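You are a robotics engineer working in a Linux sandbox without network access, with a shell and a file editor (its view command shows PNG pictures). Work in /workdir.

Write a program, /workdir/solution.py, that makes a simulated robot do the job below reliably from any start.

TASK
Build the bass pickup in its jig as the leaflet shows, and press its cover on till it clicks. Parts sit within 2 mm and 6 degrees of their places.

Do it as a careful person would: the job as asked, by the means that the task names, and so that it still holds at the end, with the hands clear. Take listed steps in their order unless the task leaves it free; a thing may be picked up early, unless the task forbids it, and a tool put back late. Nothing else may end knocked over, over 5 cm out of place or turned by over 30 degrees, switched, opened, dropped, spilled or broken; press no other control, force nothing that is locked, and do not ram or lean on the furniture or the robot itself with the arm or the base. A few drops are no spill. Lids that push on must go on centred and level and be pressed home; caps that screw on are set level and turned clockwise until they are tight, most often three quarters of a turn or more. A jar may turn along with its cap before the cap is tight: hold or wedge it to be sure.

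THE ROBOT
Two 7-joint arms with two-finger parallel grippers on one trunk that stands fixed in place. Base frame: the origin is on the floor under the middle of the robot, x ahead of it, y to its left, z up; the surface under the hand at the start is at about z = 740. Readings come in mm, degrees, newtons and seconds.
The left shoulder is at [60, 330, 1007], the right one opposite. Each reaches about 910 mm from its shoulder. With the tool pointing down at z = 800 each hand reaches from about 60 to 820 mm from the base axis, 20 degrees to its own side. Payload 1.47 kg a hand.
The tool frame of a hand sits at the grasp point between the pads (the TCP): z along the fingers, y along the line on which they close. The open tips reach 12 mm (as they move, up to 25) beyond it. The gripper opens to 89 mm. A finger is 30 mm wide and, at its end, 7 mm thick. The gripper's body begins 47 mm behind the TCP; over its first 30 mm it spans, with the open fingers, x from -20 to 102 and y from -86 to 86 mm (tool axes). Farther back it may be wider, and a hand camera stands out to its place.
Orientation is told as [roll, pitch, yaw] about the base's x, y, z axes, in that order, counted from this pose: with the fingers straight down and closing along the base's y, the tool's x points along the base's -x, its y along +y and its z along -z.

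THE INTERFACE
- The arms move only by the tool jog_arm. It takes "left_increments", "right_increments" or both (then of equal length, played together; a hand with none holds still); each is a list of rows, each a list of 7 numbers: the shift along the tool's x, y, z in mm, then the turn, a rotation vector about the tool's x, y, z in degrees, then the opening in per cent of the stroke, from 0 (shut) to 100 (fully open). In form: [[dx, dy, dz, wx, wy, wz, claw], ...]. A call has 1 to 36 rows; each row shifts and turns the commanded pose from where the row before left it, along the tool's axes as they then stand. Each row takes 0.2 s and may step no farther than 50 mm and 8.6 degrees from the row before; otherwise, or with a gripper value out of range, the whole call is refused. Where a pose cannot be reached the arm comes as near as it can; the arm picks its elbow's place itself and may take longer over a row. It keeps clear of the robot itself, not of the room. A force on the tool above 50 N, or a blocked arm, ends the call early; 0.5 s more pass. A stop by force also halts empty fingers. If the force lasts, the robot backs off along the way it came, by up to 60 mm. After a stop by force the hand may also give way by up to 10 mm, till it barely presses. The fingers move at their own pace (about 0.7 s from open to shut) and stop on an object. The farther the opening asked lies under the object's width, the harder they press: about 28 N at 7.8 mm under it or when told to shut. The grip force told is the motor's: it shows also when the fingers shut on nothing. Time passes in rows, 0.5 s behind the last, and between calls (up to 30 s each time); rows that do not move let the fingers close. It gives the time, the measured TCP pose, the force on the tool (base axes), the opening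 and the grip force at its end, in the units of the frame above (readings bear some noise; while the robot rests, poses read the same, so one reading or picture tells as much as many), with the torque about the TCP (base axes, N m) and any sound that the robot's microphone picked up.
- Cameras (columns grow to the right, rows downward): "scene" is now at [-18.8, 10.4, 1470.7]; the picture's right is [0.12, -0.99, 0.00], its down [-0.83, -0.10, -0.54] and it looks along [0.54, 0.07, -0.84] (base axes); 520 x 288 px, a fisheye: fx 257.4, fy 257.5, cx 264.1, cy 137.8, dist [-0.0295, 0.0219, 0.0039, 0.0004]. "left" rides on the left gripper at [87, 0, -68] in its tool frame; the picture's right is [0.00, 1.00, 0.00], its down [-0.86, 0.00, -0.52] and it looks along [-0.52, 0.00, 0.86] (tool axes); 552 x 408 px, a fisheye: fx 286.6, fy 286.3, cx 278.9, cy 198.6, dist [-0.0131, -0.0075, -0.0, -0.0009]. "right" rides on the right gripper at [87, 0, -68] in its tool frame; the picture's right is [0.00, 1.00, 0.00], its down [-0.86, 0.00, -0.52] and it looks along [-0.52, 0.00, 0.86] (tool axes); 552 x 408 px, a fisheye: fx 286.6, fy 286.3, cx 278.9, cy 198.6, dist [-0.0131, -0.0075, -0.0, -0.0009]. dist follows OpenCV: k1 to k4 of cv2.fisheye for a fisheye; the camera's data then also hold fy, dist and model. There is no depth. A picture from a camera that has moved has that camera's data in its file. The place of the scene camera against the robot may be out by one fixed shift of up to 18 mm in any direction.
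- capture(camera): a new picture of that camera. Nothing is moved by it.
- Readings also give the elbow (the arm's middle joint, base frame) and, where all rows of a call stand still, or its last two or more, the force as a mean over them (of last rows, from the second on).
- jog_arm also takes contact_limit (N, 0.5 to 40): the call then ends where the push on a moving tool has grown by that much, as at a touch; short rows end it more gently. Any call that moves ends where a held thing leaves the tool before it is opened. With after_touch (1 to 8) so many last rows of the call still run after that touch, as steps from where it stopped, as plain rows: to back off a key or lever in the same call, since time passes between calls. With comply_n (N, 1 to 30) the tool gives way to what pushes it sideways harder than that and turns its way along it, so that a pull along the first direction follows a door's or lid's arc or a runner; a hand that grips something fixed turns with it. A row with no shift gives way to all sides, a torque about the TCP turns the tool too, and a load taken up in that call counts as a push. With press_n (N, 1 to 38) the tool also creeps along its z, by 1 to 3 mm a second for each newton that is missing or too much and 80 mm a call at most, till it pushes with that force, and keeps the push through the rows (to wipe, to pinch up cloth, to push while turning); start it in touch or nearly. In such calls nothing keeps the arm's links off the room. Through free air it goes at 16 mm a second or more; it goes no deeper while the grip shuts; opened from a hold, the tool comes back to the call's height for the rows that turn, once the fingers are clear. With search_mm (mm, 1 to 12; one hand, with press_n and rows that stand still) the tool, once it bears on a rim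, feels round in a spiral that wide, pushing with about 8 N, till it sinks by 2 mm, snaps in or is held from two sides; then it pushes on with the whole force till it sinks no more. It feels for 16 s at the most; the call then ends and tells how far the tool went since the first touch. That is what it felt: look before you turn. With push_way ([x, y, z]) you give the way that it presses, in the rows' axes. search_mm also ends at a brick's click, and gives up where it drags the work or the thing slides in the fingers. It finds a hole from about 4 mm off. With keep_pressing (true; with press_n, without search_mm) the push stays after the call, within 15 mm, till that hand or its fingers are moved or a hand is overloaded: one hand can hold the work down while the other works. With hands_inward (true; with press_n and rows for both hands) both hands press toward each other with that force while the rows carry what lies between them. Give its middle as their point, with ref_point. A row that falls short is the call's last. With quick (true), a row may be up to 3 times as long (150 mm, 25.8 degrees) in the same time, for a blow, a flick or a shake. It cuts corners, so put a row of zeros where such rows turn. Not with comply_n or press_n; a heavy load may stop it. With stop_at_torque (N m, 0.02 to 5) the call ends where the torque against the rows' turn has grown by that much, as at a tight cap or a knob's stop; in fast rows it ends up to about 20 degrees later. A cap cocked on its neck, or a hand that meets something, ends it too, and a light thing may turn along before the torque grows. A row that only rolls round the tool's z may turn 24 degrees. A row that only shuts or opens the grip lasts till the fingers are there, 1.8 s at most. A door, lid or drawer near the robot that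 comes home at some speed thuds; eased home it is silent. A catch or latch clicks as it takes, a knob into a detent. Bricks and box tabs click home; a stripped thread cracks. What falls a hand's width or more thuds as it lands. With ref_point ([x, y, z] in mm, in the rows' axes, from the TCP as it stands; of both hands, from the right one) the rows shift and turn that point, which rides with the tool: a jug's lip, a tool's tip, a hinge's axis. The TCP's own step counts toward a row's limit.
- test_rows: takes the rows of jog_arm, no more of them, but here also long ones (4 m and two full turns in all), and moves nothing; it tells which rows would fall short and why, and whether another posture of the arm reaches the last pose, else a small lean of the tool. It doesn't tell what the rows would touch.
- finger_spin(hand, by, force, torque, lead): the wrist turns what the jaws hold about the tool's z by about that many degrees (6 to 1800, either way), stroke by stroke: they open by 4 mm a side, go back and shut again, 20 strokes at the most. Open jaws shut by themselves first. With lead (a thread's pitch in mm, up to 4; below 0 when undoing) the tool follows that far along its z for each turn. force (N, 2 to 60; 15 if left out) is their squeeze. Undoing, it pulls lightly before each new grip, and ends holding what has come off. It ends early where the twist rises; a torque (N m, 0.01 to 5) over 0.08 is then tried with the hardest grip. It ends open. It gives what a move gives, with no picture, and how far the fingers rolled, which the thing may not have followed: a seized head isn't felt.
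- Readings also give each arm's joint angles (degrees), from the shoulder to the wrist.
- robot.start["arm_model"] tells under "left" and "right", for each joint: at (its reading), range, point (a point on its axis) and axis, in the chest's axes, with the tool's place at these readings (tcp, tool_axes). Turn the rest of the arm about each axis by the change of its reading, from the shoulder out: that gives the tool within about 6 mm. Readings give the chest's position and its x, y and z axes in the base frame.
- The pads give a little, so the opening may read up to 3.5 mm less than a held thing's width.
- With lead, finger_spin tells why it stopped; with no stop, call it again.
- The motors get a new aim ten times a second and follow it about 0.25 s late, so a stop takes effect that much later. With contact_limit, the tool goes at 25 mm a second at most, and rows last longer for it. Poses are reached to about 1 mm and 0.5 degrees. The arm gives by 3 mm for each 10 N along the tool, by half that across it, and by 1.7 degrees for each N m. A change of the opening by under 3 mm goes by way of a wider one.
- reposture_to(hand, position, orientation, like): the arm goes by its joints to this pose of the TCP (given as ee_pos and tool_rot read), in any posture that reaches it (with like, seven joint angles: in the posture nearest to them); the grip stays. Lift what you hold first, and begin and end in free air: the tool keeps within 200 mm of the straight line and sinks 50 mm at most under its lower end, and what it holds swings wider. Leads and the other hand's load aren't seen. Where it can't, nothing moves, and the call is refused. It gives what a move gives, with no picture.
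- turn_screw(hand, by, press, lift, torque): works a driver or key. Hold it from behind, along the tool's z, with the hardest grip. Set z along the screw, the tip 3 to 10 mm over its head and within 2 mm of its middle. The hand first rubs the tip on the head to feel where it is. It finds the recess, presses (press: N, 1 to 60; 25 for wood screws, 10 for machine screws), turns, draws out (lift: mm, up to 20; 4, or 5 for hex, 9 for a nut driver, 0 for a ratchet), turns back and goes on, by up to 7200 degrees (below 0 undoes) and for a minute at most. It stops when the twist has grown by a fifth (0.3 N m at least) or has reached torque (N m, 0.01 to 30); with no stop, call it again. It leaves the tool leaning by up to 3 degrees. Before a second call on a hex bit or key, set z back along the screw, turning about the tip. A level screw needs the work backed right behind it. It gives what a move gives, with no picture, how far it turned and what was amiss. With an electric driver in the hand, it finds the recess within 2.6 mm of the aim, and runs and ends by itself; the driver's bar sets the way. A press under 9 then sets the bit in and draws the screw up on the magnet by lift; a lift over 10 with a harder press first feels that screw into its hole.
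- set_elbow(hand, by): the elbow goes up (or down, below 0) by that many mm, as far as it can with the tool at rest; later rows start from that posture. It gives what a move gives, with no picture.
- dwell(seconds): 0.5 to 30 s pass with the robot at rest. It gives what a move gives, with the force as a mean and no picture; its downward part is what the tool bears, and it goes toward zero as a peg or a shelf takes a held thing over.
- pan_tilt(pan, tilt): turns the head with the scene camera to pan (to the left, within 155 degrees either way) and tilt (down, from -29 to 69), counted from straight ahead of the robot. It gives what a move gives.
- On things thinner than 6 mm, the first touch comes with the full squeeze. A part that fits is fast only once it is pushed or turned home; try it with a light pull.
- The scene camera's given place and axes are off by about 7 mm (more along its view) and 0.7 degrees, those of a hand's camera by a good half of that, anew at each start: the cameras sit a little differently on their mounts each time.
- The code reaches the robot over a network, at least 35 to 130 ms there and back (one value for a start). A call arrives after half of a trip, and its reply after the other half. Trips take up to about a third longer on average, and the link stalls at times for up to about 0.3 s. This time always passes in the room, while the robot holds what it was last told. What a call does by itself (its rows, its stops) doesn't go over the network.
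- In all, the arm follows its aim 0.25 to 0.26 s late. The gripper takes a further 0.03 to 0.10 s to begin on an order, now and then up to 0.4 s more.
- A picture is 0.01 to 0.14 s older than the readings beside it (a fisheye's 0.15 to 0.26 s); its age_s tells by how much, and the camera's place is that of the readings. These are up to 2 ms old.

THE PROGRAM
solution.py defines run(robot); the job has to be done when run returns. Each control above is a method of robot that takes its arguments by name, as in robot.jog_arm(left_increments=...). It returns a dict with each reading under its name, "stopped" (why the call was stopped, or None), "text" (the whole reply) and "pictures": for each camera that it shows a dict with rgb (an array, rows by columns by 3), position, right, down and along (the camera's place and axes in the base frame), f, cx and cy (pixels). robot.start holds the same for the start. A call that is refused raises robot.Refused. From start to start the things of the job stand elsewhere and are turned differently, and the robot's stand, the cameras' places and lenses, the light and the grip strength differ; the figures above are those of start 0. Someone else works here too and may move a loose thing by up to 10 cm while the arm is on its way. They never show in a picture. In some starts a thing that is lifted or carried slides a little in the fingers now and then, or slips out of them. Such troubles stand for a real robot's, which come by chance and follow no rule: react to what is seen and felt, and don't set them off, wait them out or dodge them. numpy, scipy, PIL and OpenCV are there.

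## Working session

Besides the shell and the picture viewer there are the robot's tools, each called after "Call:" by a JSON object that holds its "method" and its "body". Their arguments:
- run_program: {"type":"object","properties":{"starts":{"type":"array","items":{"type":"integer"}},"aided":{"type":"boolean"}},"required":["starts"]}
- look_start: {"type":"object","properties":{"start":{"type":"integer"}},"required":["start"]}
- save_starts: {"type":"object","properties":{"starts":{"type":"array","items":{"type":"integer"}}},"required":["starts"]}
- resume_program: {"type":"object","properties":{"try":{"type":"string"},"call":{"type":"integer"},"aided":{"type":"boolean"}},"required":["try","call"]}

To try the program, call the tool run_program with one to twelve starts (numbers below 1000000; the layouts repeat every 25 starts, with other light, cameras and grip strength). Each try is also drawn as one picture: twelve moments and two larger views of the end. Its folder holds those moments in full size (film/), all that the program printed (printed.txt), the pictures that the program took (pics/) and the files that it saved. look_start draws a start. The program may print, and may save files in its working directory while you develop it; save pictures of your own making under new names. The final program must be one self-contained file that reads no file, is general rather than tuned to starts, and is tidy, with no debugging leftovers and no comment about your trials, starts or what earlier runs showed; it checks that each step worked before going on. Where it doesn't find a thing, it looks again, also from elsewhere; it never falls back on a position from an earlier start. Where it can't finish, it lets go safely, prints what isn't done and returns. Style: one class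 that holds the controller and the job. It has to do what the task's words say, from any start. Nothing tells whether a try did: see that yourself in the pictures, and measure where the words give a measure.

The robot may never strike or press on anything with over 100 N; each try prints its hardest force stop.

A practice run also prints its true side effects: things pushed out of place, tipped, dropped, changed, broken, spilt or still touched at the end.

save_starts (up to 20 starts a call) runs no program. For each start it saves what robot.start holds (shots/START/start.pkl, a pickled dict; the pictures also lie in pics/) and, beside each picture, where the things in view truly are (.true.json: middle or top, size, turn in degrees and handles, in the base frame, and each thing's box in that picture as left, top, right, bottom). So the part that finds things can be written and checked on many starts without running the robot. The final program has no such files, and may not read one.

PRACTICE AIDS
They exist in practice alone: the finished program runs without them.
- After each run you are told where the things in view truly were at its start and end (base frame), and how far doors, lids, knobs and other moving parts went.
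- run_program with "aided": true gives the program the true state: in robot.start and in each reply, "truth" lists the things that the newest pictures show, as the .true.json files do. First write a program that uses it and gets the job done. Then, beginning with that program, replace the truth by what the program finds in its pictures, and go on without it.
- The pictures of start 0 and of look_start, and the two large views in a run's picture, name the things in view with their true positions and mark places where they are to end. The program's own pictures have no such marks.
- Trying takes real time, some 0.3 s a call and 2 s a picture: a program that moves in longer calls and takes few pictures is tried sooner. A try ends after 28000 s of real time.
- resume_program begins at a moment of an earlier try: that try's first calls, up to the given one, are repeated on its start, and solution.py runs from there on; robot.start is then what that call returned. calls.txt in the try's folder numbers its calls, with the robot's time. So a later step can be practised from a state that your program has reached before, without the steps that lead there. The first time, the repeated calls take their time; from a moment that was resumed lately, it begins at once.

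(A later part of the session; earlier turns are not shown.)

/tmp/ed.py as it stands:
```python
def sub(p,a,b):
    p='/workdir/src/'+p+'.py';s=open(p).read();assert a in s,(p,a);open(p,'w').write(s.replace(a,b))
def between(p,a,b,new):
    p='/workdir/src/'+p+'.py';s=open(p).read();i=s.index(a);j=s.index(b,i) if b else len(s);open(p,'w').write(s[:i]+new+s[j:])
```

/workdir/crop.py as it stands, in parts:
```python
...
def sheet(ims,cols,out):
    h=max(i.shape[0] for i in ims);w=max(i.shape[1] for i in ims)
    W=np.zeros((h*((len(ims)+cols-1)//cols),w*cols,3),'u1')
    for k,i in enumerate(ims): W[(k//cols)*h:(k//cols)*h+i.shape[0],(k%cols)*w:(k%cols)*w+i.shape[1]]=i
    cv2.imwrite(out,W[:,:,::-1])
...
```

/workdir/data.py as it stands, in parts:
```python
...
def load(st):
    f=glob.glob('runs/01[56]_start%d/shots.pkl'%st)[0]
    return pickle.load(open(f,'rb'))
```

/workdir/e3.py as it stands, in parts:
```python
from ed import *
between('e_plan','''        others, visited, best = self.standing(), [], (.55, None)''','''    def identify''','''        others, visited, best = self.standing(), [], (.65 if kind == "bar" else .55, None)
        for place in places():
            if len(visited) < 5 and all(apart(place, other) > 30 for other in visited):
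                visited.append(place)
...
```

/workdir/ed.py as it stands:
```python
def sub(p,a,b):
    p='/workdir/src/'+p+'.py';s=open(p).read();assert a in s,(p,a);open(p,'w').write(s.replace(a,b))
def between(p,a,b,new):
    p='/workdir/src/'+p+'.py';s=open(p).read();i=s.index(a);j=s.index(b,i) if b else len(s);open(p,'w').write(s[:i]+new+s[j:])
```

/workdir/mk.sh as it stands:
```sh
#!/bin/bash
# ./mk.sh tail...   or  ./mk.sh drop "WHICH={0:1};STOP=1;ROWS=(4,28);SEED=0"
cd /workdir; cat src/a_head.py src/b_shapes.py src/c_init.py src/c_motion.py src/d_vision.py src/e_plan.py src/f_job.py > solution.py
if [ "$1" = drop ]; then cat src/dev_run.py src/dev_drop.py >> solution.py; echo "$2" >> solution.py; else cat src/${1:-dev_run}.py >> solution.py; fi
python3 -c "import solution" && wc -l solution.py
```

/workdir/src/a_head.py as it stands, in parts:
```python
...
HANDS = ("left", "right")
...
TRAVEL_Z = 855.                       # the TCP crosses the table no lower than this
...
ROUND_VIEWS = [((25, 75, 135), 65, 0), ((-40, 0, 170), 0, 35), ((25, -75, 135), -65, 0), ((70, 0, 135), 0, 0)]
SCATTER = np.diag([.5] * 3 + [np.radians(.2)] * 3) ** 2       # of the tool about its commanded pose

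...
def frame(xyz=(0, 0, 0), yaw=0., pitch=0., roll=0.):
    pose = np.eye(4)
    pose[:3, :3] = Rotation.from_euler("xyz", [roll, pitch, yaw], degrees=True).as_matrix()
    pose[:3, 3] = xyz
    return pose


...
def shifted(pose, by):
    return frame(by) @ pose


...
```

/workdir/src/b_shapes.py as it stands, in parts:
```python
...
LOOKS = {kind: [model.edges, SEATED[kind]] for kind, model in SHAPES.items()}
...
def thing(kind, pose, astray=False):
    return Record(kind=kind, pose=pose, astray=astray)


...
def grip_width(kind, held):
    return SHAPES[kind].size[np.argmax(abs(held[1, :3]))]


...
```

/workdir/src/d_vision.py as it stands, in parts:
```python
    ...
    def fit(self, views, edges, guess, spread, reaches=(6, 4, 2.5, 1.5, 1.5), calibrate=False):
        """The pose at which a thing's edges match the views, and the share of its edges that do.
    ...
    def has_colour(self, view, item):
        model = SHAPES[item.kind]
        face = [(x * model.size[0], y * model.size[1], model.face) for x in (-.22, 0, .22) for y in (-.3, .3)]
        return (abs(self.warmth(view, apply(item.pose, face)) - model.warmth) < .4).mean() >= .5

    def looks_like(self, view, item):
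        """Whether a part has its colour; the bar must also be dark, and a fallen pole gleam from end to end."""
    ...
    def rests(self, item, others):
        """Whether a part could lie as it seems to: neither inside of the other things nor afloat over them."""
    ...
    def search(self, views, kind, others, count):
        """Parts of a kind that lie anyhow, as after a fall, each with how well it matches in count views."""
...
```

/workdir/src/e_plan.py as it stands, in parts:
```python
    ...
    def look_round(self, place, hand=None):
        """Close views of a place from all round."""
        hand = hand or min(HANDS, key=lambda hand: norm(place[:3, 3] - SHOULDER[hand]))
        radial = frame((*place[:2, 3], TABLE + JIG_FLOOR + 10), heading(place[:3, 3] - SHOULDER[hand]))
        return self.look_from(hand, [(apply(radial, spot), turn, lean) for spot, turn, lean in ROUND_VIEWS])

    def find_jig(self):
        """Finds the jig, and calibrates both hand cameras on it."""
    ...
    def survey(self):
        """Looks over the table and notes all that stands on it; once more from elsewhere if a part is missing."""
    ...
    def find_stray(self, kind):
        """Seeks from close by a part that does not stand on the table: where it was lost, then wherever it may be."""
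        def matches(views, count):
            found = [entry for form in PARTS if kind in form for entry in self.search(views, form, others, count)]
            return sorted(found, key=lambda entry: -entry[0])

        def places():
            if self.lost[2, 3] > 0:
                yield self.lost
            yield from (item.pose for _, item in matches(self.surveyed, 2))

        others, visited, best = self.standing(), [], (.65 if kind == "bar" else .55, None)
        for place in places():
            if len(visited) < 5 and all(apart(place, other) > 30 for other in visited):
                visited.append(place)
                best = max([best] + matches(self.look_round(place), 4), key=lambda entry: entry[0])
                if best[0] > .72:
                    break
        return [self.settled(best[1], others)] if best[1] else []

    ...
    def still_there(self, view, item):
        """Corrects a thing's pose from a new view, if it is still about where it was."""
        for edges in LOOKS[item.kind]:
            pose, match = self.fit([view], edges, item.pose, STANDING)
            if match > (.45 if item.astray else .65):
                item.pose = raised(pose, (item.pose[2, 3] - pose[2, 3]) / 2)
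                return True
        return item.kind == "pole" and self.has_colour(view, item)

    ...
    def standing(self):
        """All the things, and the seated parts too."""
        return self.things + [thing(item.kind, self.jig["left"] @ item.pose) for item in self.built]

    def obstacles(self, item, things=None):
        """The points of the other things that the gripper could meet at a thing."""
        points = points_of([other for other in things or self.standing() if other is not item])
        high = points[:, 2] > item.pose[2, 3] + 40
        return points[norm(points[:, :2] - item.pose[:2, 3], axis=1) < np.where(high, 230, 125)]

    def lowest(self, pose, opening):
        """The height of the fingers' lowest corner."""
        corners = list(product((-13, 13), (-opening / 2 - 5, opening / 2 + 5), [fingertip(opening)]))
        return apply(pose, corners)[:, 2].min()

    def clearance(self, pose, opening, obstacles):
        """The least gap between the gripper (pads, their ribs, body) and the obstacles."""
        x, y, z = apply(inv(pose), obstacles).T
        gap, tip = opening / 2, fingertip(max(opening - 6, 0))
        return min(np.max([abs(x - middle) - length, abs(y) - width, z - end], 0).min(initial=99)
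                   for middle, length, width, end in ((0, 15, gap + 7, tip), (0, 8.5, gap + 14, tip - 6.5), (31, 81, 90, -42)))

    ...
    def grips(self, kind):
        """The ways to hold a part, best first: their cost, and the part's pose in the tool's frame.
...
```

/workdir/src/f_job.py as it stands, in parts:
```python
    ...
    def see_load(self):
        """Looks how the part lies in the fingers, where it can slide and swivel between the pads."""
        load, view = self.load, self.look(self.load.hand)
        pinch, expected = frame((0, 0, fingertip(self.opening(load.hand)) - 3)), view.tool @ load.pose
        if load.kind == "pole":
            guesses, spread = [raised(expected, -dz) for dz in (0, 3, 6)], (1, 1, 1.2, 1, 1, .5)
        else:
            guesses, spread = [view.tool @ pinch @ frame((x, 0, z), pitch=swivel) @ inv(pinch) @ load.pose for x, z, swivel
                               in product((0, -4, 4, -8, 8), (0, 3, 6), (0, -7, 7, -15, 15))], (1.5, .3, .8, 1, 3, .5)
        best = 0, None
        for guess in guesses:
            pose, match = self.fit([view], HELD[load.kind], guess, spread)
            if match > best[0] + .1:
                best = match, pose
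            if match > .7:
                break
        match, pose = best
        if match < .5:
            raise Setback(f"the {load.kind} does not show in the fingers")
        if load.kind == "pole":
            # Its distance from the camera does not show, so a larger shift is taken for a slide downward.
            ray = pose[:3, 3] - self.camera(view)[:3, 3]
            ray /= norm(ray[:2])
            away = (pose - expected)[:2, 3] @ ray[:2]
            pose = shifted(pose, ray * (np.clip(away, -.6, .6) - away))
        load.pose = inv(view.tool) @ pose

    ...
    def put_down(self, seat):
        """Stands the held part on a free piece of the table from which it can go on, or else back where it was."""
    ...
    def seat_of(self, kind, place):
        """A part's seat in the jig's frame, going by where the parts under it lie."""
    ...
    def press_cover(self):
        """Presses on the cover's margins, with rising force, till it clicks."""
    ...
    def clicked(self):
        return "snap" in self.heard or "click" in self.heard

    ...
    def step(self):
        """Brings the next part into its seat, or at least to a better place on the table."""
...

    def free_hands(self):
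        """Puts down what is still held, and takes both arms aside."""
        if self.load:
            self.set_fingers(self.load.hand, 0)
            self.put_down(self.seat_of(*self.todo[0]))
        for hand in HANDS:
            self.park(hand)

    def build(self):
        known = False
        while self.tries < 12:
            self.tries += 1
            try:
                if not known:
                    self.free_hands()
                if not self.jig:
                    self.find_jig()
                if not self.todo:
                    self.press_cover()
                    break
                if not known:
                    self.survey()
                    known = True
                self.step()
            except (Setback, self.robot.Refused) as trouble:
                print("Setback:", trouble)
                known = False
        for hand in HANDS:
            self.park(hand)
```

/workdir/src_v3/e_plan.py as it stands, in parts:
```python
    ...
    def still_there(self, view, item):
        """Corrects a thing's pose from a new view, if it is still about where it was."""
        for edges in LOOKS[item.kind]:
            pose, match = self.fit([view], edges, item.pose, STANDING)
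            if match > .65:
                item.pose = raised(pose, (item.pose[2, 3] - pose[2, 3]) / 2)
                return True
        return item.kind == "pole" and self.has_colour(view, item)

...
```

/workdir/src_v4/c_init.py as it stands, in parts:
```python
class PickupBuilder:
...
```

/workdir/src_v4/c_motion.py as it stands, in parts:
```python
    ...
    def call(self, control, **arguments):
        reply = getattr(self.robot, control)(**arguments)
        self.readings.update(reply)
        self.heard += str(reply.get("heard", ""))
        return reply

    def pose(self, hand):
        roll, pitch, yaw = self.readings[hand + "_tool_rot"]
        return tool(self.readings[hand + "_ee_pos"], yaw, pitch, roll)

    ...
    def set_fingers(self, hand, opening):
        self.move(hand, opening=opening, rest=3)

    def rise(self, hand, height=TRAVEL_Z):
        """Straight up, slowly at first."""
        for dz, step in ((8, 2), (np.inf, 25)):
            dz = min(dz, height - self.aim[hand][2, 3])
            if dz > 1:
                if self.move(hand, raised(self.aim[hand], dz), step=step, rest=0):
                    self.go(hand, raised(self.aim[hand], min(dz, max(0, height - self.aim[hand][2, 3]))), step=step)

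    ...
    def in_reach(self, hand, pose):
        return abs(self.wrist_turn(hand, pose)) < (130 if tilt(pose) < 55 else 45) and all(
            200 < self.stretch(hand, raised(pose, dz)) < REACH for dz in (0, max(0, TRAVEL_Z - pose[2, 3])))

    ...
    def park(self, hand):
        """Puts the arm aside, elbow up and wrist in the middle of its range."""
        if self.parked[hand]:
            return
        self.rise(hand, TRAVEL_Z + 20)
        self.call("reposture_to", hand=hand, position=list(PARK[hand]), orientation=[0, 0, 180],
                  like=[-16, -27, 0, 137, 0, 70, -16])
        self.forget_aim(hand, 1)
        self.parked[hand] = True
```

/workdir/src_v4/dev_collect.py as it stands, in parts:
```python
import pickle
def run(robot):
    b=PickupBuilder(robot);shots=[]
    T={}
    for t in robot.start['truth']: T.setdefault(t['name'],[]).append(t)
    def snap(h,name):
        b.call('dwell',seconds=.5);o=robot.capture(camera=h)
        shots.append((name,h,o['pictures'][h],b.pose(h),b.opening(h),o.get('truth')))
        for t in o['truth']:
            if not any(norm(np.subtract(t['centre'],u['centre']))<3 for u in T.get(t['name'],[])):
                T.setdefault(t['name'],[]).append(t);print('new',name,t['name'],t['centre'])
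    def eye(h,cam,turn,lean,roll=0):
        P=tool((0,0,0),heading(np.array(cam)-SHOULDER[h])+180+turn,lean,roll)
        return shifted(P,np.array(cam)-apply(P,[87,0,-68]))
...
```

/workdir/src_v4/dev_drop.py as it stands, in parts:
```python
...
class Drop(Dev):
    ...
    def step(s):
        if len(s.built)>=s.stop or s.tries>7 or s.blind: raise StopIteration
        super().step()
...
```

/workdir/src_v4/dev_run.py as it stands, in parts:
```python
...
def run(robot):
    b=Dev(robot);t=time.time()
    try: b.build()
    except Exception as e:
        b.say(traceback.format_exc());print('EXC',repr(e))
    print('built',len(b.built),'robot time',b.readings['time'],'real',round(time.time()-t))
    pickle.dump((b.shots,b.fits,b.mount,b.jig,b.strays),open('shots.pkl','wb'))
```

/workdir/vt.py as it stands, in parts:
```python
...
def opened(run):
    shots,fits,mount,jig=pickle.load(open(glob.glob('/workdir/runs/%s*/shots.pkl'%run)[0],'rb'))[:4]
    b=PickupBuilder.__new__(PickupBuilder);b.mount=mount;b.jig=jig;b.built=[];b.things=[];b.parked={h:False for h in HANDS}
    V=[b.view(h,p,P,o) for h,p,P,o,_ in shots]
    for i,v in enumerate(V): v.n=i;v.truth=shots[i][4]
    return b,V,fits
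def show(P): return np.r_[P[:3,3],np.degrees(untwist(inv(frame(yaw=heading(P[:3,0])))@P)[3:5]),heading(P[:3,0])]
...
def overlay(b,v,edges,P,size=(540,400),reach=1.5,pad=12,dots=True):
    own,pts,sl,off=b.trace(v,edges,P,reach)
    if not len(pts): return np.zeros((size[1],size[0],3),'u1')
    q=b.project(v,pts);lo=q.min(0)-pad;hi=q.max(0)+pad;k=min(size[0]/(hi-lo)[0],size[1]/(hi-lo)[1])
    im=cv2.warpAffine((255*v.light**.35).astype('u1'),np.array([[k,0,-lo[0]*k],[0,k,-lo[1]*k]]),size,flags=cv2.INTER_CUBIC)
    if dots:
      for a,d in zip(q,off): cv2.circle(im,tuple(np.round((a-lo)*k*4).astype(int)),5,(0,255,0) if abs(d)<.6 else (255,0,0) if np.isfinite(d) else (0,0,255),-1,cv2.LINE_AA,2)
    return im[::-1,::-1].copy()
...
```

```bash
cd /workdir; python3 lg.py 028 | cut -c1-1100
```

```text
== 028_start28 
  188 DROP bar new bar(616,10,768,-104,13) found NOTHING
== 028_start32 147 !the baseplate slipped out of the fingers found baseplate(552,131,762,0,0,102) SEATED 
  344 DROP bar new bar(506,96,743,-85,0) found bar(506,96,740,0,0,95) drag new bar(496,160,743,-85,0) drag 636 !the bar is no longer where it was found bar(496,160,740,0,0,95) drag new bar(505,209,743,-85,0) 925 !the bar does not go into its seat put_down new bar(402,-9,743,180,0) SEATED 
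  1042 DROP coil found coil(586,111,768,0,0,90) push_home SEATED 
  1276 DROP pole new piece(592,167,774,-111,0) found pole(591,167,762,0,0,0) SEATED 
  1469 DROP pole found pole(563,120,760,0,0,0) push_home SEATED 
  1626 DROP pole found pole(567,94,780,0,0,0) SEATED
== 028_start34 drag new basep(745,222,751,93,0) SEATED 
  254 DROP bar new bar(579,117,743,-90,0) SEATED 
  367 DROP coil found coil(687,111,767,1,0,90) push_home SEATED new piece(495,76,745,113,90) 
  595 DROP pole found fallen pole(495,75,740,0,0,23) put_down new piece(551,-159,752,127,0) SEATED new piece(696,217,745,174,90) 
  822 DROP pole found fallen pole(696,218,740,0,0,85) new piece(762,241,745,164,90) 1017 !the fallen pole is no longer where it was found fallen pole(762,241,740,0,0,75) drag 1152 !the fallen pole is no longer where it was found fallen pole(762,242,740,0,0,75) drag new piece(756,243,745,164,90) found fallen pole(756,242,740,0,0,74) put_down new piece(550,-99,745,-45,90) put_down 1515 !! jog_arm None None [[right hand out of reach, approached as far as the arm can, row 10 (row 10: joint 1 at i 1515 !right hand out of reach, approached as far as the arm can put_down 1517 !! jog_arm None None [[right hand out of reach, approached as far as the arm can, row 1 (row 1: joint 1 at its 1517 !right hand out of reach, approached as far as the arm can put_down 1520 !! jog_arm None None [[right hand out of reach, approached as far as the arm can, row 1 (row 1: joint 1 at its 1520 !right hand out of reach, approached as far as the arm can put_down 1522 !! jog_arm None None [[right hand out of reach, approached as far as the arm can, row 1 (row 1: joint 1 at its 1522 !right hand out of reach, appr
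== 028_start35 
  183 DROP bar found bar(675,60,762,0,0,90) push_home SEATED 
  374 DROP coil new coil(570,116,746,151,0) SEATED new piece(576,178,745,32,90) 
  515 DROP pole found fallen pole(574,178,740,0,0,122) put_down new piece(550,-61,752,-49,0) SEATED new piece(688,125,767,0,90) 
  722 DROP pole found fallen pole(688,125,762,0,0,89) put_down new piece(525,-61,745,90,90) put_down SEATED 
  989 DROP pole found fallen pole(688,124,762,0,0,90) new piece(686,124,767,-179,90) put_down put_down SEATED
== 028_start36 
  181 DROP bar SEATED 
  282 DROP coil found coil(637,-40,767,1,0,90) push_home SEATED 
  514 DROP pole new piece(651,22,767,130,90) found fallen pole(652,22,762,0,0,38) new piece(656,15,767,-49,90) 668 !the fingers missed the fallen pole found fallen pole(656,15,762,0,0,41) put_down new piece(499,-10,745,-90,90) 842 !the fallen pole is no longer where it was found fallen pole(499,-10,740,0,0,0) put_down new piece(637,-11,773,-148,180) SEATED 
  1090 DROP pole new piece(639,-104,767,-179,90) found fallen pole(639,-105,762,0,0,91) put_down new piece(501,-9,745,90,90) 1274 !the fallen pole is no longer where it was found fallen pole(501,-9,740,0,0,0) 1425 !the fallen pole is no longer where it was found fallen pole(501,-9,740,0,0,0) 1576 !the fallen pole is no longer where it was found fallen pole(501,-9,740,0,0,0) 1724 !the fallen pole is no longer where it was found fallen pole(501,-9,740,0,0,0) 1875 !the fallen pole is no longer where it was found fallen pole(501,-9,740,0,0,1)
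```

```bash
cd /workdir; awk '$1>1000 && $1<1520' runs/028_start34/log.txt | grep -v "find \|survey\|search" | cut -c1-260 | tail -32; echo; awk '$1>1230 && $1<1430' runs/028_start36/log.txt | grep -v "  find \|survey\|search" | cut -c1-260
```

```text
1262.0  -> find_stray [<kind=fallen pole pose=[762.08 241.58 740.2    0.     0.    74.95] astray=True>]
1262.0 drag <kind=fallen pole pose=[762.08 241.58 740.2    0.     0.    74.95] astray=True> [-9.44 11.38  2.    0.    0.    0.  ]
1262.0 slide <kind=fallen pole pose=[762.08 241.58 740.2    0.     0.    74.95] astray=True> [[728.25 253.89 740.2    0.     0.    74.95]]
1299.9     fit ?:? [175] [762.21 241.48 740.2   -0.    -0.    74.36] q 0.56 d [-0.07 -0.15 -0.   -0.   -0.   -0.59]
1302.8     fit ?:? [176] [761.45 241.06 740.2   -0.    -0.    73.37] q 0.50 d [-0.61  0.62  0.    0.   -0.   -0.99]
1306.8     feel True at [757.7 242.5 773.5] miss [1.04 0.01 8.94] F [0.20, 0.70, 1.00]
1312.7   ~~ NEW pole piece [756.00, 243.00, 745.00] 164.00 90 jog_arm [725.3 254.  764.5]
1315.7  -> slide left
1383.8 find_stray pole
1421.1  -> find_stray [<kind=fallen pole pose=[755.71 242.44 740.2    0.     0.    74.3 ] astray=True>]
1421.1 take <item=<kind=fallen pole pose=[755.71 242.44 740.2    0.     0.    74.3 ] astray=True> hand=left held=[-11.5    0.    27.74 180.     0.   180.  ] pose=[ 752.6   231.36  767.94  180.     -0.   -105.7 ] margin=6.00 cost=62.68 direct=False>
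1459.0     fit ?:? [197] [756.02 243.06 740.2   -0.     0.    73.66] q 0.74 d [ 0.69 -0.14 -0.01 -0.    0.   -0.64]
1461.9     fit ?:? [198] [756.39 243.14 740.17  -0.     0.01  73.94] q 0.69 d [ 0.18 -0.33 -0.02 -0.    0.    0.28]
1467.5     feel False at [753.3 232.6 767.9] miss [ 0.09  0.51 -0.02] F [0.00, 0.40, 0.00]
1468.9     shut 9.30 28.20
1470.3 put_down [-9.44 11.38  2.    0.    0.    0.  ]
1484.3     feel True at [557.3 -91.3 768. ] miss [-0.5   0.54  3.98] F [-0.20, -0.30, -0.60]
1486.6   ~~ NEW pole piece [550.00, -99.00, 745.00] -45.00 90 jog_arm [557.4 -91.3 768. ]
1488.0 take <item=<kind=fallen pole pose=[549.97 -99.77 740.2    0.     0.    45.  ] astray=True> hand=right held=[-13.     0.    29.53 153.48   0.   180.  ] pose=[ 535.54 -114.2   765.19  153.48   -0.     45.  ] margin=6.00 cost=2.55 direct=True>
1498.9     fit ?:? [199] [549.03 -99.55 740.2   -0.     0.    44.72] q 0.81 d [-0.51  0.82 -0.   -0.    0.   -0.28]
1501.8     fit ?:? [200] [550.47 -98.22 740.28   0.    -0.    44.36] q 0.75 d [ 1.96 -0.07  0.08  0.   -0.   -0.37]
1507.4     feel False at [ 536.3 -112.7  764.9] miss [ 0.42 -0.21 -0.33] F [0.80, -0.10, 0.30]
1508.8     shut 9.40 27.80
1510.2 put_down [-9.44 11.38  2.    0.    0.    0.  ]
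1515.5   !! jog_arm None None [[right hand out of reach, approached as far as the arm can, row 10 (row 10: joint 1 at its end (1 is at the shoulder); short by 3.0 mm and 3.0 degrees)]] [right, [564.00, -49.50, 815.80], 9.40]
1515.5 SETBACK in put_down right hand out of reach, approached as far as the arm can
1516.8     shut 9.40 27.90
1516.8 put_down [-9.44 11.38  2.    0.    0.    0.  ]
1517.7   !! jog_arm None None [[right hand out of reach, approached as far as the arm can, row 1 (row 1: joint 1 at its end (1 is at the shoulder); short by 7.0 mm and 6.0 degrees)]] [right, [564.70, -50.10, 815.40], 9.40]
1517.7 SETBACK in put_down right hand out of reach, approached as far as the arm can
1519.0     shut 9.40 28.30
1519.0 put_down [-9.44 11.38  2.    0.    0.    0.  ]

1239.8     fit ?:? [161] [ 639.21 -104.05  762.33    0.     -0.     90.84] q 0.86 d [ 0.64 -0.69 -0.05  0.   -0.   -0.06]
1242.5     fit ?:? [162] [ 638.26 -104.48  762.37   -0.     -0.     91.09] q 0.67 d [-0.42  0.95  0.01 -0.    0.    0.25]
1245.8     feel False at [ 638.2 -104.4  789.5] miss [-0.06  0.08 -0.6 ] F [0.60, -0.80, 0.30]
1247.1     shut 9.70 28.10
1248.5 put_down [-9.11 11.04  2.    0.    0.    0.  ]
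1260.3     feel True at [500.4  -9.8 767.4] miss [0.18 0.12 4.13] F [0.60, -1.00, 0.00]
1262.6   ~~ NEW pole piece [501.00, -9.00, 745.00] 90.00 90 jog_arm [500.4  -9.8 767.4]
1264.0 take <item=<kind=fallen pole pose=[500.04  -9.92 740.23   0.     0.     0.  ] astray=True> hand=left held=[-13.     0.    29.53 153.48   0.   180.  ] pose=[479.63  -9.92 765.22 153.48  -0.    -0.  ] margin=6.00 cost=2.69 direct=True>
1274.3     fit ?:? [163] [500.01  -8.99 740.19  -0.     0.    -0.  ] q 0.44 d [-0.02  0.93 -0.04 -0.    0.   -0.  ]
1274.3 SETBACK in take the fallen pole is no longer where it was
1343.6 find_stray pole
1383.8  -> find_stray [<kind=fallen pole pose=[501.17  -9.33 740.35   0.     0.    -0.02] astray=True>]
1383.8 take <item=<kind=fallen pole pose=[501.17  -9.33 740.35   0.     0.    -0.02] astray=True> hand=left held=[-13.     0.    29.53 153.48   0.   180.  ] pose=[ 480.77   -9.32  765.34 -153.48   -0.     -0.02] margin=6.00 cost=2.69 direct=True>
1425.7     fit ?:? [184] [500.31  -8.77 740.32  -0.     0.     0.14] q 0.44 d [-0.86  0.56 -0.03 -0.    0.    0.16]
1425.7 SETBACK in take the fallen pole is no longer where it was
```

```bash
cd /workdir; python3 -c "
import pickle,glob
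s=pickle.load(open(sorted(glob.glob('shots/*/start.pkl'))[0],'rb'))
for h in ('left','right'):
    m=s['arm_model'][h]
    print(h,m if not isinstance(m,dict) else '')
    if isinstance(m,dict):
        for k,v in m.items():
            if isinstance(v,list) and isinstance(v[0],dict):
                for j in v: print('  ',j)
            else: print('  ',k,v)
"; tail -22 runs/028_start34/calls.txt | cut -c1-200 | head -12
```

```text
left 
   at [59.12, -36.77, -32.69, 122.82, -18.86, 89.38, -147.85]
   range [[-175.0, 175.0], [-116.0, 118.0], [-175.0, 175.0], [-3.0, 181.0], [-175.0, 175.0], [-95.0, 178.0], [-175.0, 175.0]]
   point [[60.0, 330.0, 0.0], [60.0, 330.0, 0.0], [-30.0, 480.5, 234.7], [12.5, 464.7, 261.2], [316.5, 303.4, 330.8], [316.5, 303.4, 330.8], [380.9, 262.9, 233.8]]
   axis [[0.0, 0.0, -1.0], [0.8582, 0.5133, 0.0], [0.3073, -0.5138, -0.801], [0.5003, 0.8033, -0.3233], [-0.8468, 0.5318, 0.0108], [0.5318, 0.8469, -0.0001], [0.0001, 0.0001, 1.0]]
   slides [False, False, False, False, False, False, False]
   tcp [380.9, 262.9, 84.0]
   tool_axes [[-1.0, -0.0004, 0.0001], [-0.0004, 1.0, -0.0001], [-0.0001, -0.0001, -1.0]]
right 
   at [26.32, -2.07, 5.52, 112.9, 0.21, 69.17, -148.26]
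   range [[-175.0, 175.0], [-116.0, 118.0], [-175.0, 175.0], [-3.0, 181.0], [-175.0, 175.0], [-95.0, 178.0], [-175.0, 175.0]]
   point [[60.0, -330.0, 0.0], [60.0, -330.0, 0.0], [50.5, -334.7, 292.8], [95.1, -307.0, 294.7], [390.5, -123.8, 245.3], [390.5, -123.8, 245.3], [455.2, -83.8, 148.3]]
   axis [[0.0, 0.0, 1.0], [-0.4434, 0.8963, 0.0], [-0.0324, -0.016, 0.9993], [-0.5275, 0.8496, -0.0035], [0.7947, 0.4919, -0.3557], [-0.5264, 0.8503, 0.0], [-0.0001, -0.0001, -1.0]]
   slides [False, False, False, False, False, False, False]
   tcp [455.2, -83.8, -1.5]
   tool_axes [[-1.0, -0.0004, 0.0001], [-0.0004, 1.0, -0.0001], [-0.0001, -0.0001, -1.0]]
897 1503.2 s jog_arm
898 1507.4 s jog_arm
899 1508.8 s jog_arm
900 1510.2 s jog_arm
901 1511.9 s jog_arm
902 1512.7 s jog_arm
903 1515.5 s jog_arm
904 1516.8 s jog_arm
905 1517.7 s jog_arm
906 1519.0 s jog_arm
907 1520.0 s jog_arm
908 1521.2 s jog_arm
```

```bash
cd /workdir; grep "search" runs/028_start28/log.txt | cut -c1-200; cat > t3.py <<'EOF'
from vt import *
b,V,F=opened('028_start28');st=pickle.load(open('runs/028_start28/shots.pkl','rb'))[4]
kind,ids,others,c,lost=st[0];O=[thing(k,P) for k,P in others];ims=[]
best=None
for roll,pitch in product((0,13,-13),(0,13,-13)):
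    g=frame((616,10,768),76,pitch,roll)@frame((0,0,-3))
    for e in LOOKS['bar']:
        P,q=b.fit([V[i] for i in ids],e,g,(2,2,2,6,6,2))
        if not best or q>best[0]: best=q,P,e
q,P,e=best;print(q,show(P),b.rests(thing('bar',P),O),[b.looks_like(V[i],thing('bar',P)) for i in ids])
sheet([overlay(b,V[i],e,P,size=(500,360),pad=15) for i in ids],2,'v/a.png')
EOF
python3 t3.py
```

```text
 309.8   search bar [41, 42, 43] t 41 0.61 [616.16  10.15 764.17   0.01   3.03  75.64]
 309.8   search fallen bar [41, 42, 43] t 14
 309.8   search bar [25, 26, 27] t 68 0.67 [616.41  10.26 764.92  -0.67   5.49  76.02]
 309.8   search fallen bar [25, 26, 27] t 54
0.6464285714285715 [615.41  10.33 764.8   12.93   3.08  75.62] True [np.True_, np.True_, np.True_, np.True_]
```

View /workdir/v/a.png

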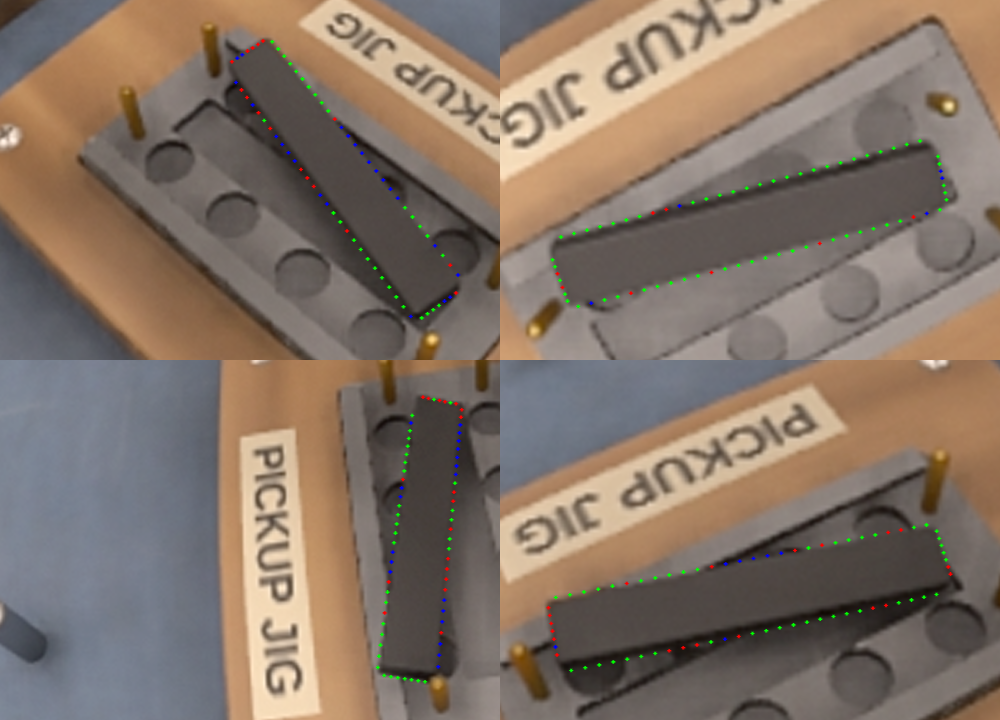

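```bash
cd /workdir; awk '$1>440 && $1<960' runs/028_start32/log.txt | grep -v "  find \|survey\|search" | cut -c1-230 | head -40; cat > t5.py <<'EOF'
from vt import *
b,V,F=opened('028_start32');st=pickle.load(open('runs/028_start32/shots.pkl','rb'))[4]
kind,ids,others,c,lost=[s for s in st if s[0]=='bar'][0];b.things=[thing(k,P) for k,P in others];b.tries=1;b.chance=np.random.default_rng(0)
for x,y in ((506,96),(496,160)):
  it=thing('bar',frame((x,y,740.1),95),True);ob=b.obstacles(it)
  for cost,held in b.grips('bar'):
    w=grip_width('bar',held);P=it.pose@inv(held)
    print(x,round(cost,1),w,held[:3,3],round(b.clearance(P,w+6,ob),1),round(b.lowest(P,w+6),1),[b.in_reach(h,it.pose@frame(yaw=t)@inv(held)) for h in HANDS for t in (0,180)])
EOF
python3 t5.py
```

```text
 527.3  -> find_stray [<kind=bar pose=[506.19  95.58 739.94   0.     0.    94.78] astray=True>]
 527.3 drag <kind=bar pose=[506.19  95.58 739.94   0.     0.    94.78] astray=True> [-0.03  0.08  2.    0.    0.   -0.06]
 527.3 slide <kind=bar pose=[506.19  95.58 739.94   0.     0.    94.78] astray=True> [[493.69 166.49 739.94   0.     0.    94.78]]
 567.8     fit T:bar [71] [506.29  95.43 739.91   0.    -0.    94.3 ] q 0.86 d [-0.16 -0.08 -0.03  0.   -0.   -0.48] [[506.00, 96.00], 740.00, -85.00, 0]
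 570.5     fit T:bar [72] [506.18  95.37 739.94   0.    -0.01  94.31] q 0.80 d [-0.05  0.11  0.02  0.   -0.    0.01] [[506.00, 96.00], 740.00, -85.00, 0]
 574.8     feel True at [502.1  95.7 770.3] miss [0.91 0.7  7.01] F [0.10, -1.30, 0.50]
 583.8   ~~ NEW ferrite bar [496.00, 160.00, 743.00] -85.00 0 jog_arm [489.6 166.3 770.3]
 587.2  -> slide right
 616.2 drag <kind=bar pose=[496.53 160.24 740.02   0.     0.    95.26] astray=False> [-0.03  0.08  2.    0.    0.   -0.06]
 616.2 slide <kind=bar pose=[496.53 160.24 740.02   0.     0.    95.26] astray=False> [[505.91 213.42 740.02   0.     0.    95.26]]
 636.6     fit T:bar [81] [496.26 160.03 740.01  -0.    -0.01  94.8 ] q 0.50 d [-0.19  0.3  -0.02 -0.   -0.01 -0.45] [[496.00, 160.00], 740.00, -85.00, 0]
 636.6     fit S:bar [81] [496.2  160.35 740.16   0.     0.01  94.95] q 0.52 d [ 0.14  0.32  0.14  0.    0.01 -0.31] [[496.00, 160.00], 740.00, -85.00, 0]
 636.6 SETBACK in slide the bar is no longer where it was
 636.6 SETBACK in drag the bar is no longer where it was
 671.1 find_stray bar
 720.0  -> find_stray [<kind=bar pose=[496.15 159.85 739.94   0.     0.    95.34] astray=True>]
 720.0 drag <kind=bar pose=[496.15 159.85 739.94   0.     0.    95.34] astray=True> [-0.03  0.08  2.    0.    0.   -0.06]
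 720.0 slide <kind=bar pose=[496.15 159.85 739.94   0.     0.    95.34] astray=True> [[505.53 213.03 739.94   0.     0.    95.34]]
 763.9     fit T:bar [94] [496.82 160.1  739.98  -0.    -0.    95.56] q 0.69 d [ 0.19 -0.69  0.04 -0.   -0.    0.22] [[496.00, 160.00], 740.00, -85.00, 0]
 766.6     fit T:bar [95] [496.52 159.64 740.02  -0.    -0.    94.84] q 0.86 d [-0.43  0.34  0.06  0.   -0.   -0.72] [[496.00, 160.00], 740.00, -85.00, 0]
 772.0     feel True at [496.3 159.4 770.2] miss [-0.22 -0.24  6.85] F [0.10, 0.30, 0.70]
 779.4   ~~ NEW ferrite bar [505.00, 209.00, 743.00] -85.00 0 jog_arm [505.4 212.2 770.3]
 782.3  -> slide right
 811.4 take <item=<kind=bar pose=[504.94 209.17 740.05   0.     0.    95.68] astray=False> hand=left held=[-14.     0.    26.69 180.     0.   180.  ] pose=[503.56 223.1  766.74 180.     0.    95.68] margin=6.00 cost=9.65 direct=Tr
 825.0     fit T:bar [104] [505.2  209.54 740.08   0.     0.    95.81] q 0.93 d [ 0.34 -0.29  0.03  0.    0.    0.13] [[505.00, 209.00], 740.00, -85.00, 0]
 827.8     fit T:bar [105] [505.45 209.4  740.26   0.01   0.01  95.58] q 0.81 d [-0.17 -0.23  0.19  0.01  0.01 -0.24] [[505.00, 209.00], 740.00, -85.00, 0]
 833.2     feel False at [504.4 223.4 766.7] miss [ 0.31  0.07 -0.15] F [-0.30, -0.30, 0.20]
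 834.6     shut 11.20 28.70
 835.7 insert [-0.03  0.08  2.    0.    0.   -0.06]
 847.7     fit H:bar [106] [575.32 109.44 774.2   -0.02   0.13  90.48] q 0.69 d [ 0.15 -0.   -0.04 -0.02  0.03 -0.  ] [[575.00, 110.00], 774.00, 91.00, 0]
 847.7     fit H:bar [106] [575.31 111.13 776.57  -0.21  -8.34  90.55] q 0.97 d [ 1.43 -0.    0.42 -0.2  -1.44  0.06] [[575.00, 110.00], 774.00, 91.00, 0]
 847.7  -> load [-15.92  -0.    24.27 179.39   0.01 179.96]
 851.2     feel True at [575.1  97.8 794.2] miss [-0.17 -0.09  7.9 ] F [-0.80, -0.10, 0.20]
 854.7     feel True at [575.8  97.8 794.3] miss [ 0.53 -0.09  8.  ] F [0.10, 0.40, 0.10]
 858.6     feel True at [575.2  97.1 794.3] miss [-0.08  0.21  8.  ] F [0.10, -0.90, 1.50]
 862.6     feel True at [576.   99.3 794. ] miss [0.73 0.41 7.7 ] F [-0.10, 0.20, -0.10]
 866.7     feel True at [575.7  97.8 794.2] miss [-0.27 -0.1   7.9 ] F [0.80, 0.10, 1.00]
 870.7     feel True at [575.   98.4 793.9] miss [0.43 0.51 7.6 ] F [-0.60, 1.20, 2.50]
 874.3     feel True at [575.6  96.6 793.8] miss [-0.38 -0.3   7.5 ] F [-0.20, 0.40, -0.50]
 878.4     feel True at [575.   98.9 793.8] miss [0.43 0.01 7.5 ] F [-0.40, 0.00, -0.10]
506 0.0 11 [-0.    0.   26.69] -7.6 741.7 [True, True, True, True]
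506 1.5 11 [-9.    0.   26.69] -7.9 741.7 [True, True, True, True]
506 1.5 11 [ 9.    0.   26.69] -8.4 741.7 [True, True, True, True]
506 2.9 11 [-14.     0.    26.69] -7.8 741.7 [True, True, True, True]
506 2.9 11 [14.    0.   26.69] -8.1 741.7 [True, True, True, True]
506 5.0 11 [-20.     0.    26.69] -7.9 741.7 [True, True, True, True]
506 5.0 11 [20.    0.   26.69] -7.3 741.7 [True, True, np.False_, True]
506 6.0 68 [-0.   -0.   20.79] -4.9 743.5 [True, np.False_, True, np.False_]
506 7.5 68 [-9.   -0.   20.79] -13.3 743.5 [True, np.False_, True, np.False_]
506 7.5 68 [ 9.   -0.   20.79] -4.0 743.5 [True, np.False_, True, np.False_]
506 8.9 68 [-14.    -0.    20.79] -15.0 743.5 [True, np.False_, True, np.False_]
506 8.9 68 [14.   -0.   20.79] -9.0 743.5 [True, np.False_, True, np.False_]
496 0.0 11 [-0.    0.   26.69] -0.0 741.7 [True, True, np.False_, True]
496 1.5 11 [-9.    0.   26.69] -0.9 741.7 [True, True, np.False_, True]
496 1.5 11 [ 9.    0.   26.69] 0.6 741.7 [True, True, np.False_, True]
496 2.9 11 [-14.     0.    26.69] -1.8 741.7 [True, True, np.False_, True]
496 2.9 11 [14.    0.   26.69] 1.0 741.7 [True, True, np.False_, True]
496 5.0 11 [-20.     0.    26.69] -2.6 741.7 [True, True, np.False_, True]
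496 5.0 11 [20.    0.   26.69] 0.5 741.7 [True, True, np.False_, True]
496 6.0 68 [-0.   -0.   20.79] -2.6 743.5 [True, np.False_, True, np.False_]
496 7.5 68 [-9.   -0.   20.79] -4.2 743.5 [True, np.False_, True, np.False_]
496 7.5 68 [ 9.   -0.   20.79] -2.7 743.5 [True, np.False_, True, np.False_]
496 8.9 68 [-14.    -0.    20.79] -8.8 743.5 [True, np.False_, True, np.False_]
496 8.9 68 [14.   -0.   20.79] -7.7 743.5 [True, np.False_, True, np.False_]
```

```bash
cd /workdir; cat > t6.py <<'EOF'
import glob,re,collections
D=collections.defaultdict(list)
for f in sorted(glob.glob('runs/02[2-8]*/log.txt')):
    L=open(f).read().split('\n');seen=set()
    for i,l in enumerate(L):
        m=re.search(r'fit H:(\w+) \[(\d+)\].* q ([\d.]+) d',l)
        if m and m.group(2) not in seen:
            seen.add(m.group(2));q=float(m.group(3));D[m.group(1)].append(q)
            if q<=.7: print(f[5:16],l[:150]);print('            ',[x[:140] for x in L[i+1:i+4] if 'fit H' in x][-1:])
for k,v in D.items(): print(k,len(v),sorted(v)[:12])
EOF
python3 t6.py | cut -c1-180
```

```text
022_start27  450.5     fit H:pole [49] [587.72 112.12 791.75   0.35   0.27 149.45] q 0.67 d [0.53 0.19 0.1  0.35 0.17 0.  ] [[588.00, 112.00], 791.00, -78.00, 3]
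             [' 450.5     fit H:pole [49] [588.23 111.96 791.78   0.23   1.49 149.41] q 0.61 d [ 2.41  0.07  0.26  0.23 -5.61 -0.02] [[588.00, 112.00], 791']
022_start27  581.8     fit H:pole [61] [587.17 112.02 792.48  -0.67   0.83 149.36] q 0.58 d [ 0.14 -0.04  0.02 -0.77  0.73 -0.01] [[588.00, 112.00], 792.00, -132.
             [' 581.8     fit H:pole [61] [587.74 111.6  792.56  -0.6    2.35 149.36] q 0.58 d [ 1.95  0.03  0.18 -0.72 -4.75  0.03] [[588.00, 112.00], 792']
022_start29  508.2     fit H:pole [65] [680.7   65.   794.04   0.42  -0.07 150.38] q 0.56 d [ 0.08 -0.02 -0.02  0.42 -0.17 -0.  ] [[681.00, 65.00], 793.00, -109.0
             [' 508.2     fit H:pole [65] [680.98  64.76 794.16  -0.35   4.76 150.38] q 0.69 d [ 2.13  0.05  0.29 -0.34 -2.34  0.  ] [[681.00, 65.00], 793.']
022_start33  353.0     fit H:pole [41] [ 679.73  -45.24  792.14   -0.34   -3.93 -149.77] q 0.42 d [ 1.11  0.37  0.07 -0.44 -3.83 -0.01] [[680.00, -45.00], 792.00,
             [' 353.0     fit H:pole [41] [ 680.13  -44.81  792.23    0.42    4.88 -149.74] q 0.53 d [ 3.19  0.19  0.43  0.3  -2.02 -0.01] [[680.00, -45.00']
022_start33  361.2     fit H:pole [42] [ 524.47   69.04  754.25   -0.52    0.93 -120.24] q 0.69 d [-0.15  0.13  0.01 -0.52  1.01 -0.  ] [[525.00, 71.00], 754.00, 
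             [' 361.2     fit H:pole [42] [ 524.41   69.14  753.87   -0.      4.21 -120.09] q 0.58 d [ 2.51 -0.    0.39 -0.02 -2.71 -0.  ] [[525.00, 71.00]']
022_start33  644.7     fit H:pole [73] [ 680.95  -44.79  792.27   -0.12    2.22 -149.99] q 0.63 d [ 0.24 -0.27  0.01 -0.02  2.02  0.  ] [[681.00, -44.00], 792.00,
             [' 644.7     fit H:pole [73] [ 681.21  -44.69  792.29   -0.41    5.89 -150.01] q 0.67 d [ 2.4  -0.23  0.29 -0.32 -1.31  0.  ] [[681.00, -44.00']
024_start58  647.6     fit H:pole [79] [575.96  40.84 754.68   0.16   0.12 150.06] q 0.62 d [ 0.62 -1.07  0.22  0.07  0.02  0.  ] [[576.00, 40.00], 754.00, -6.00,
             [' 647.6     fit H:pole [79] [575.76  39.32 748.46   0.06   0.11 150.06] q 0.65 d [ 0.04  0.36  0.   -0.04  0.01 -0.  ] [[576.00, 40.00], 754.']
024_start60  518.2     fit H:pole [61] [676.33 117.33 792.52  -0.16   0.2  150.47] q 0.65 d [ 0.12 -0.59  0.05  0.02 -0.   -0.  ] [[676.00, 117.00], 792.00, -80.0
             [' 518.2     fit H:pole [61] [674.86 118.25 787.41  -0.16   0.27 150.47] q 0.65 d [ 1.84 -0.66  0.94  0.03  0.07  0.  ] [[676.00, 117.00], 792']
026_start26  898.2     fit H:coil [104] [662.34 -45.62 756.1   -2.5    1.48  90.55] q 0.26 d [ 1.08 -0.7  -0.05  0.   -0.    1.74]
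             []
026_start26 1079.2     fit H:coil [127] [663.93 -46.06 757.76  -8.04   2.18  90.89] q 0.31 d [ 1.56 -1.38  0.02 -0.    0.    2.1 ]
             []
026_start26 1258.9     fit H:coil [150] [643.37 -47.55 757.21  23.63  -1.5   92.81] q 0.16 d [ 0.43 -0.78 -0.05  0.   -0.    3.28]
             []
026_start26 1493.9     fit H:coil [176] [668.01 -40.91 760.06 -44.33  -0.27  90.47] q 0.30 d [-0.01 -1.02  0.03 -0.   -0.01  3.62]
             []
026_start26 1683.3     fit H:coil [199] [659.76 -41.06 754.92   7.86   4.93  87.34] q 0.35 d [ 0.1  -0.36  0.03 -0.   -0.    3.1 ]
             []
026_start29  573.7     fit H:coil [74] [686.02  11.3  766.23   0.34   0.4  -88.74] q 0.34 d [-1.61 -0.32 -0.97  0.31  0.42  1.43]
             [' 596.5     fit H:coil [75, 76, 77] [686.64  10.07 766.58  -0.     0.06 -90.72] q 0.30 d [-0.38  0.3  -0.62 -0.03  0.07 -0.56]']
026_start29  764.2     fit H:coil [99] [686.61  12.41 768.37  -0.32  -0.04 -87.64] q 0.39 d [-2.73  0.27  1.17 -0.35 -0.02  2.53]
             [' 787.9     fit H:coil [100, 101, 102] [686.71  10.28 765.44  -0.73  -1.14 -90.01] q 0.33 d [-0.59  0.37 -1.76 -0.76 -1.13  0.16]']
026_start29  951.0     fit H:coil [124] [685.02  10.54 764.67   0.6    3.35 -88.85] q 0.33 d [-0.85 -1.32 -2.53  0.58  3.37  1.32]
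             [' 974.8     fit H:coil [125, 126, 127] [686.    10.73 765.75   0.23   1.28 -89.69] q 0.32 d [-1.04 -0.34 -1.45  0.21  1.3   0.48]']
026_start29 1140.3     fit H:coil [149] [687.05  11.16 767.53  -0.14  -1.38 -88.83] q 0.30 d [-1.48  0.72  0.33 -0.17 -1.36  1.33]
             ['1163.6     fit H:coil [150, 151, 152] [686.19  10.19 766.79   0.47  -0.3  -90.36] q 0.23 d [-0.5  -0.14 -0.41  0.44 -0.29 -0.19]']
026_start29 1325.9     fit H:coil [174] [686.81  12.41 768.07  -0.06   0.05 -87.26] q 0.26 d [-2.72  0.47  0.87 -0.08  0.07  2.91]
             ['1348.8     fit H:coil [175, 176, 177] [686.4    9.08 765.91   0.1   -1.3  -89.65] q 0.29 d [ 0.6   0.06 -1.3   0.07 -1.28  0.52]']
026_start29 1514.7     fit H:coil [199] [686.54  10.8  766.18   0.07   1.52 -88.71] q 0.33 d [-1.12  0.2  -1.02  0.05  1.53  1.46]
             ['1537.5     fit H:coil [200, 201, 202] [686.48  10.21 766.15  -0.11   0.39 -89.68] q 0.26 d [-0.53  0.15 -1.05 -0.13  0.41  0.48]']
028_start32  847.7     fit H:bar [106] [575.32 109.44 774.2   -0.02   0.13  90.48] q 0.69 d [ 0.15 -0.   -0.04 -0.02  0.03 -0.  ] [[575.00, 110.00], 774.00, 91.00
             [' 847.7     fit H:bar [106] [575.31 111.13 776.57  -0.21  -8.34  90.55] q 0.97 d [ 1.43 -0.    0.42 -0.2  -1.44  0.06] [[575.00, 110.00], 774']
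baseplate 75 [0.87, 0.89, 0.9, 0.91, 0.91, 0.92, 0.92, 0.93, 0.93, 0.93, 0.93, 0.93]
bar 32 [0.69, 1.0, 1.0, 1.0, 1.0, 1.0, 1.0, 1.0, 1.0, 1.0, 1.0, 1.0]
coil 113 [0.16, 0.26, 0.26, 0.3, 0.3, 0.31, 0.33, 0.33, 0.34, 0.35, 0.39, 0.76]
pole 161 [0.42, 0.56, 0.58, 0.62, 0.63, 0.65, 0.67, 0.69, 0.71, 0.71, 0.72, 0.75]
cover 30 [0.87, 0.88, 0.88, 0.89, 0.89, 0.9, 0.9, 0.9, 0.91, 0.92, 0.93, 0.93]
```

```bash
cd /workdir; cat > e5.py <<'EOF'
from ed import *
sub('f_job','''            if match > .7:
                break''','''            if match > .65:
                break''')
sub('e_plan','''(.65 if kind == "bar" else .55, None)''','''(.55, None)''')
sub('e_plan','''matches(self.look_round(place), 4), key=lambda entry: entry[0])''','''matches(self.look_round(shifted(place, aside)), 4), key=lambda entry: entry[0])''')
sub('e_plan','''        others, visited, best = self.standing(), [], (.55, None)
''','''        others, visited, best = self.standing(), [], (.55, None)
        aside = self.chance.uniform(-20, 20, 3) * (self.tries > 2)
''')
sub('e_plan','''        return item.kind == "pole" and self.has_colour(view, item)''','''        return "pole" in item.kind and self.has_colour(view, item)''')
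sub('c_motion','''        self.rise(hand, TRAVEL_Z + 20)
        self.call(''','''        with suppress(Setback):       # a joint at its end may hinder the rise, but not the change of posture
            self.rise(hand, TRAVEL_Z + 20)
        self.call(''')
between('f_job','''    def free_hands(self):''',None,'''    def free_hands(self):
        """Takes both arms aside, and puts down what is still held."""
        if self.load:
            hand = self.load.hand
            self.set_fingers(hand, 0)
            self.park(hand)
            if self.load:
                self.put_down(self.seat_of(*self.todo[0]))
        for hand in HANDS:
            self.park(hand)

    def build(self):
        """Works through the leaflet, looking over the table anew after each setback. Tells whether all is done."""
        known = False
        while self.tries < PATIENCE:
            self.tries += 1
            try:
                if not known:
                    self.free_hands()
                if not self.jig:
                    self.find_jig()
                if not self.todo:
                    self.press_cover()
                    return True
                if not known:
                    self.survey()
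                    known = True
                self.step()
            except (Setback, self.robot.Refused) as trouble:
                print("Setback:", trouble)
                known = False
        return False

    def run(self):
        done = self.build()
        for _ in range(3):
            with suppress(Setback, self.robot.Refused):
                self.free_hands()
        if done:
            print("The pickup is built and its cover has clicked.")
        else:
            print("Not done:", ", ".join([f"seating the {kind}" for kind, _ in self.todo] + ["pressing the cover home"]))
''')
sub('a_head','''SCATTER =''','''PATIENCE = 12                         # tries at one part
SCATTER =''')
sub('dev_run','try: b.build()','try: b.run()')
sub('dev_drop','try: b.build()','try: b.run()')
sub('dev_drop','s.tries>7','s.tries>9')
open('/workdir/src/final.py','w').write('''

def run(robot):
    PickupBuilder(robot).run()
''')
EOF
python3 e5.py; ./mk.sh drop "WHICH={2:3,3:2};STOP=4;ROWS=(5,11);SEED=2"
```

```text
1418 solution.py
```

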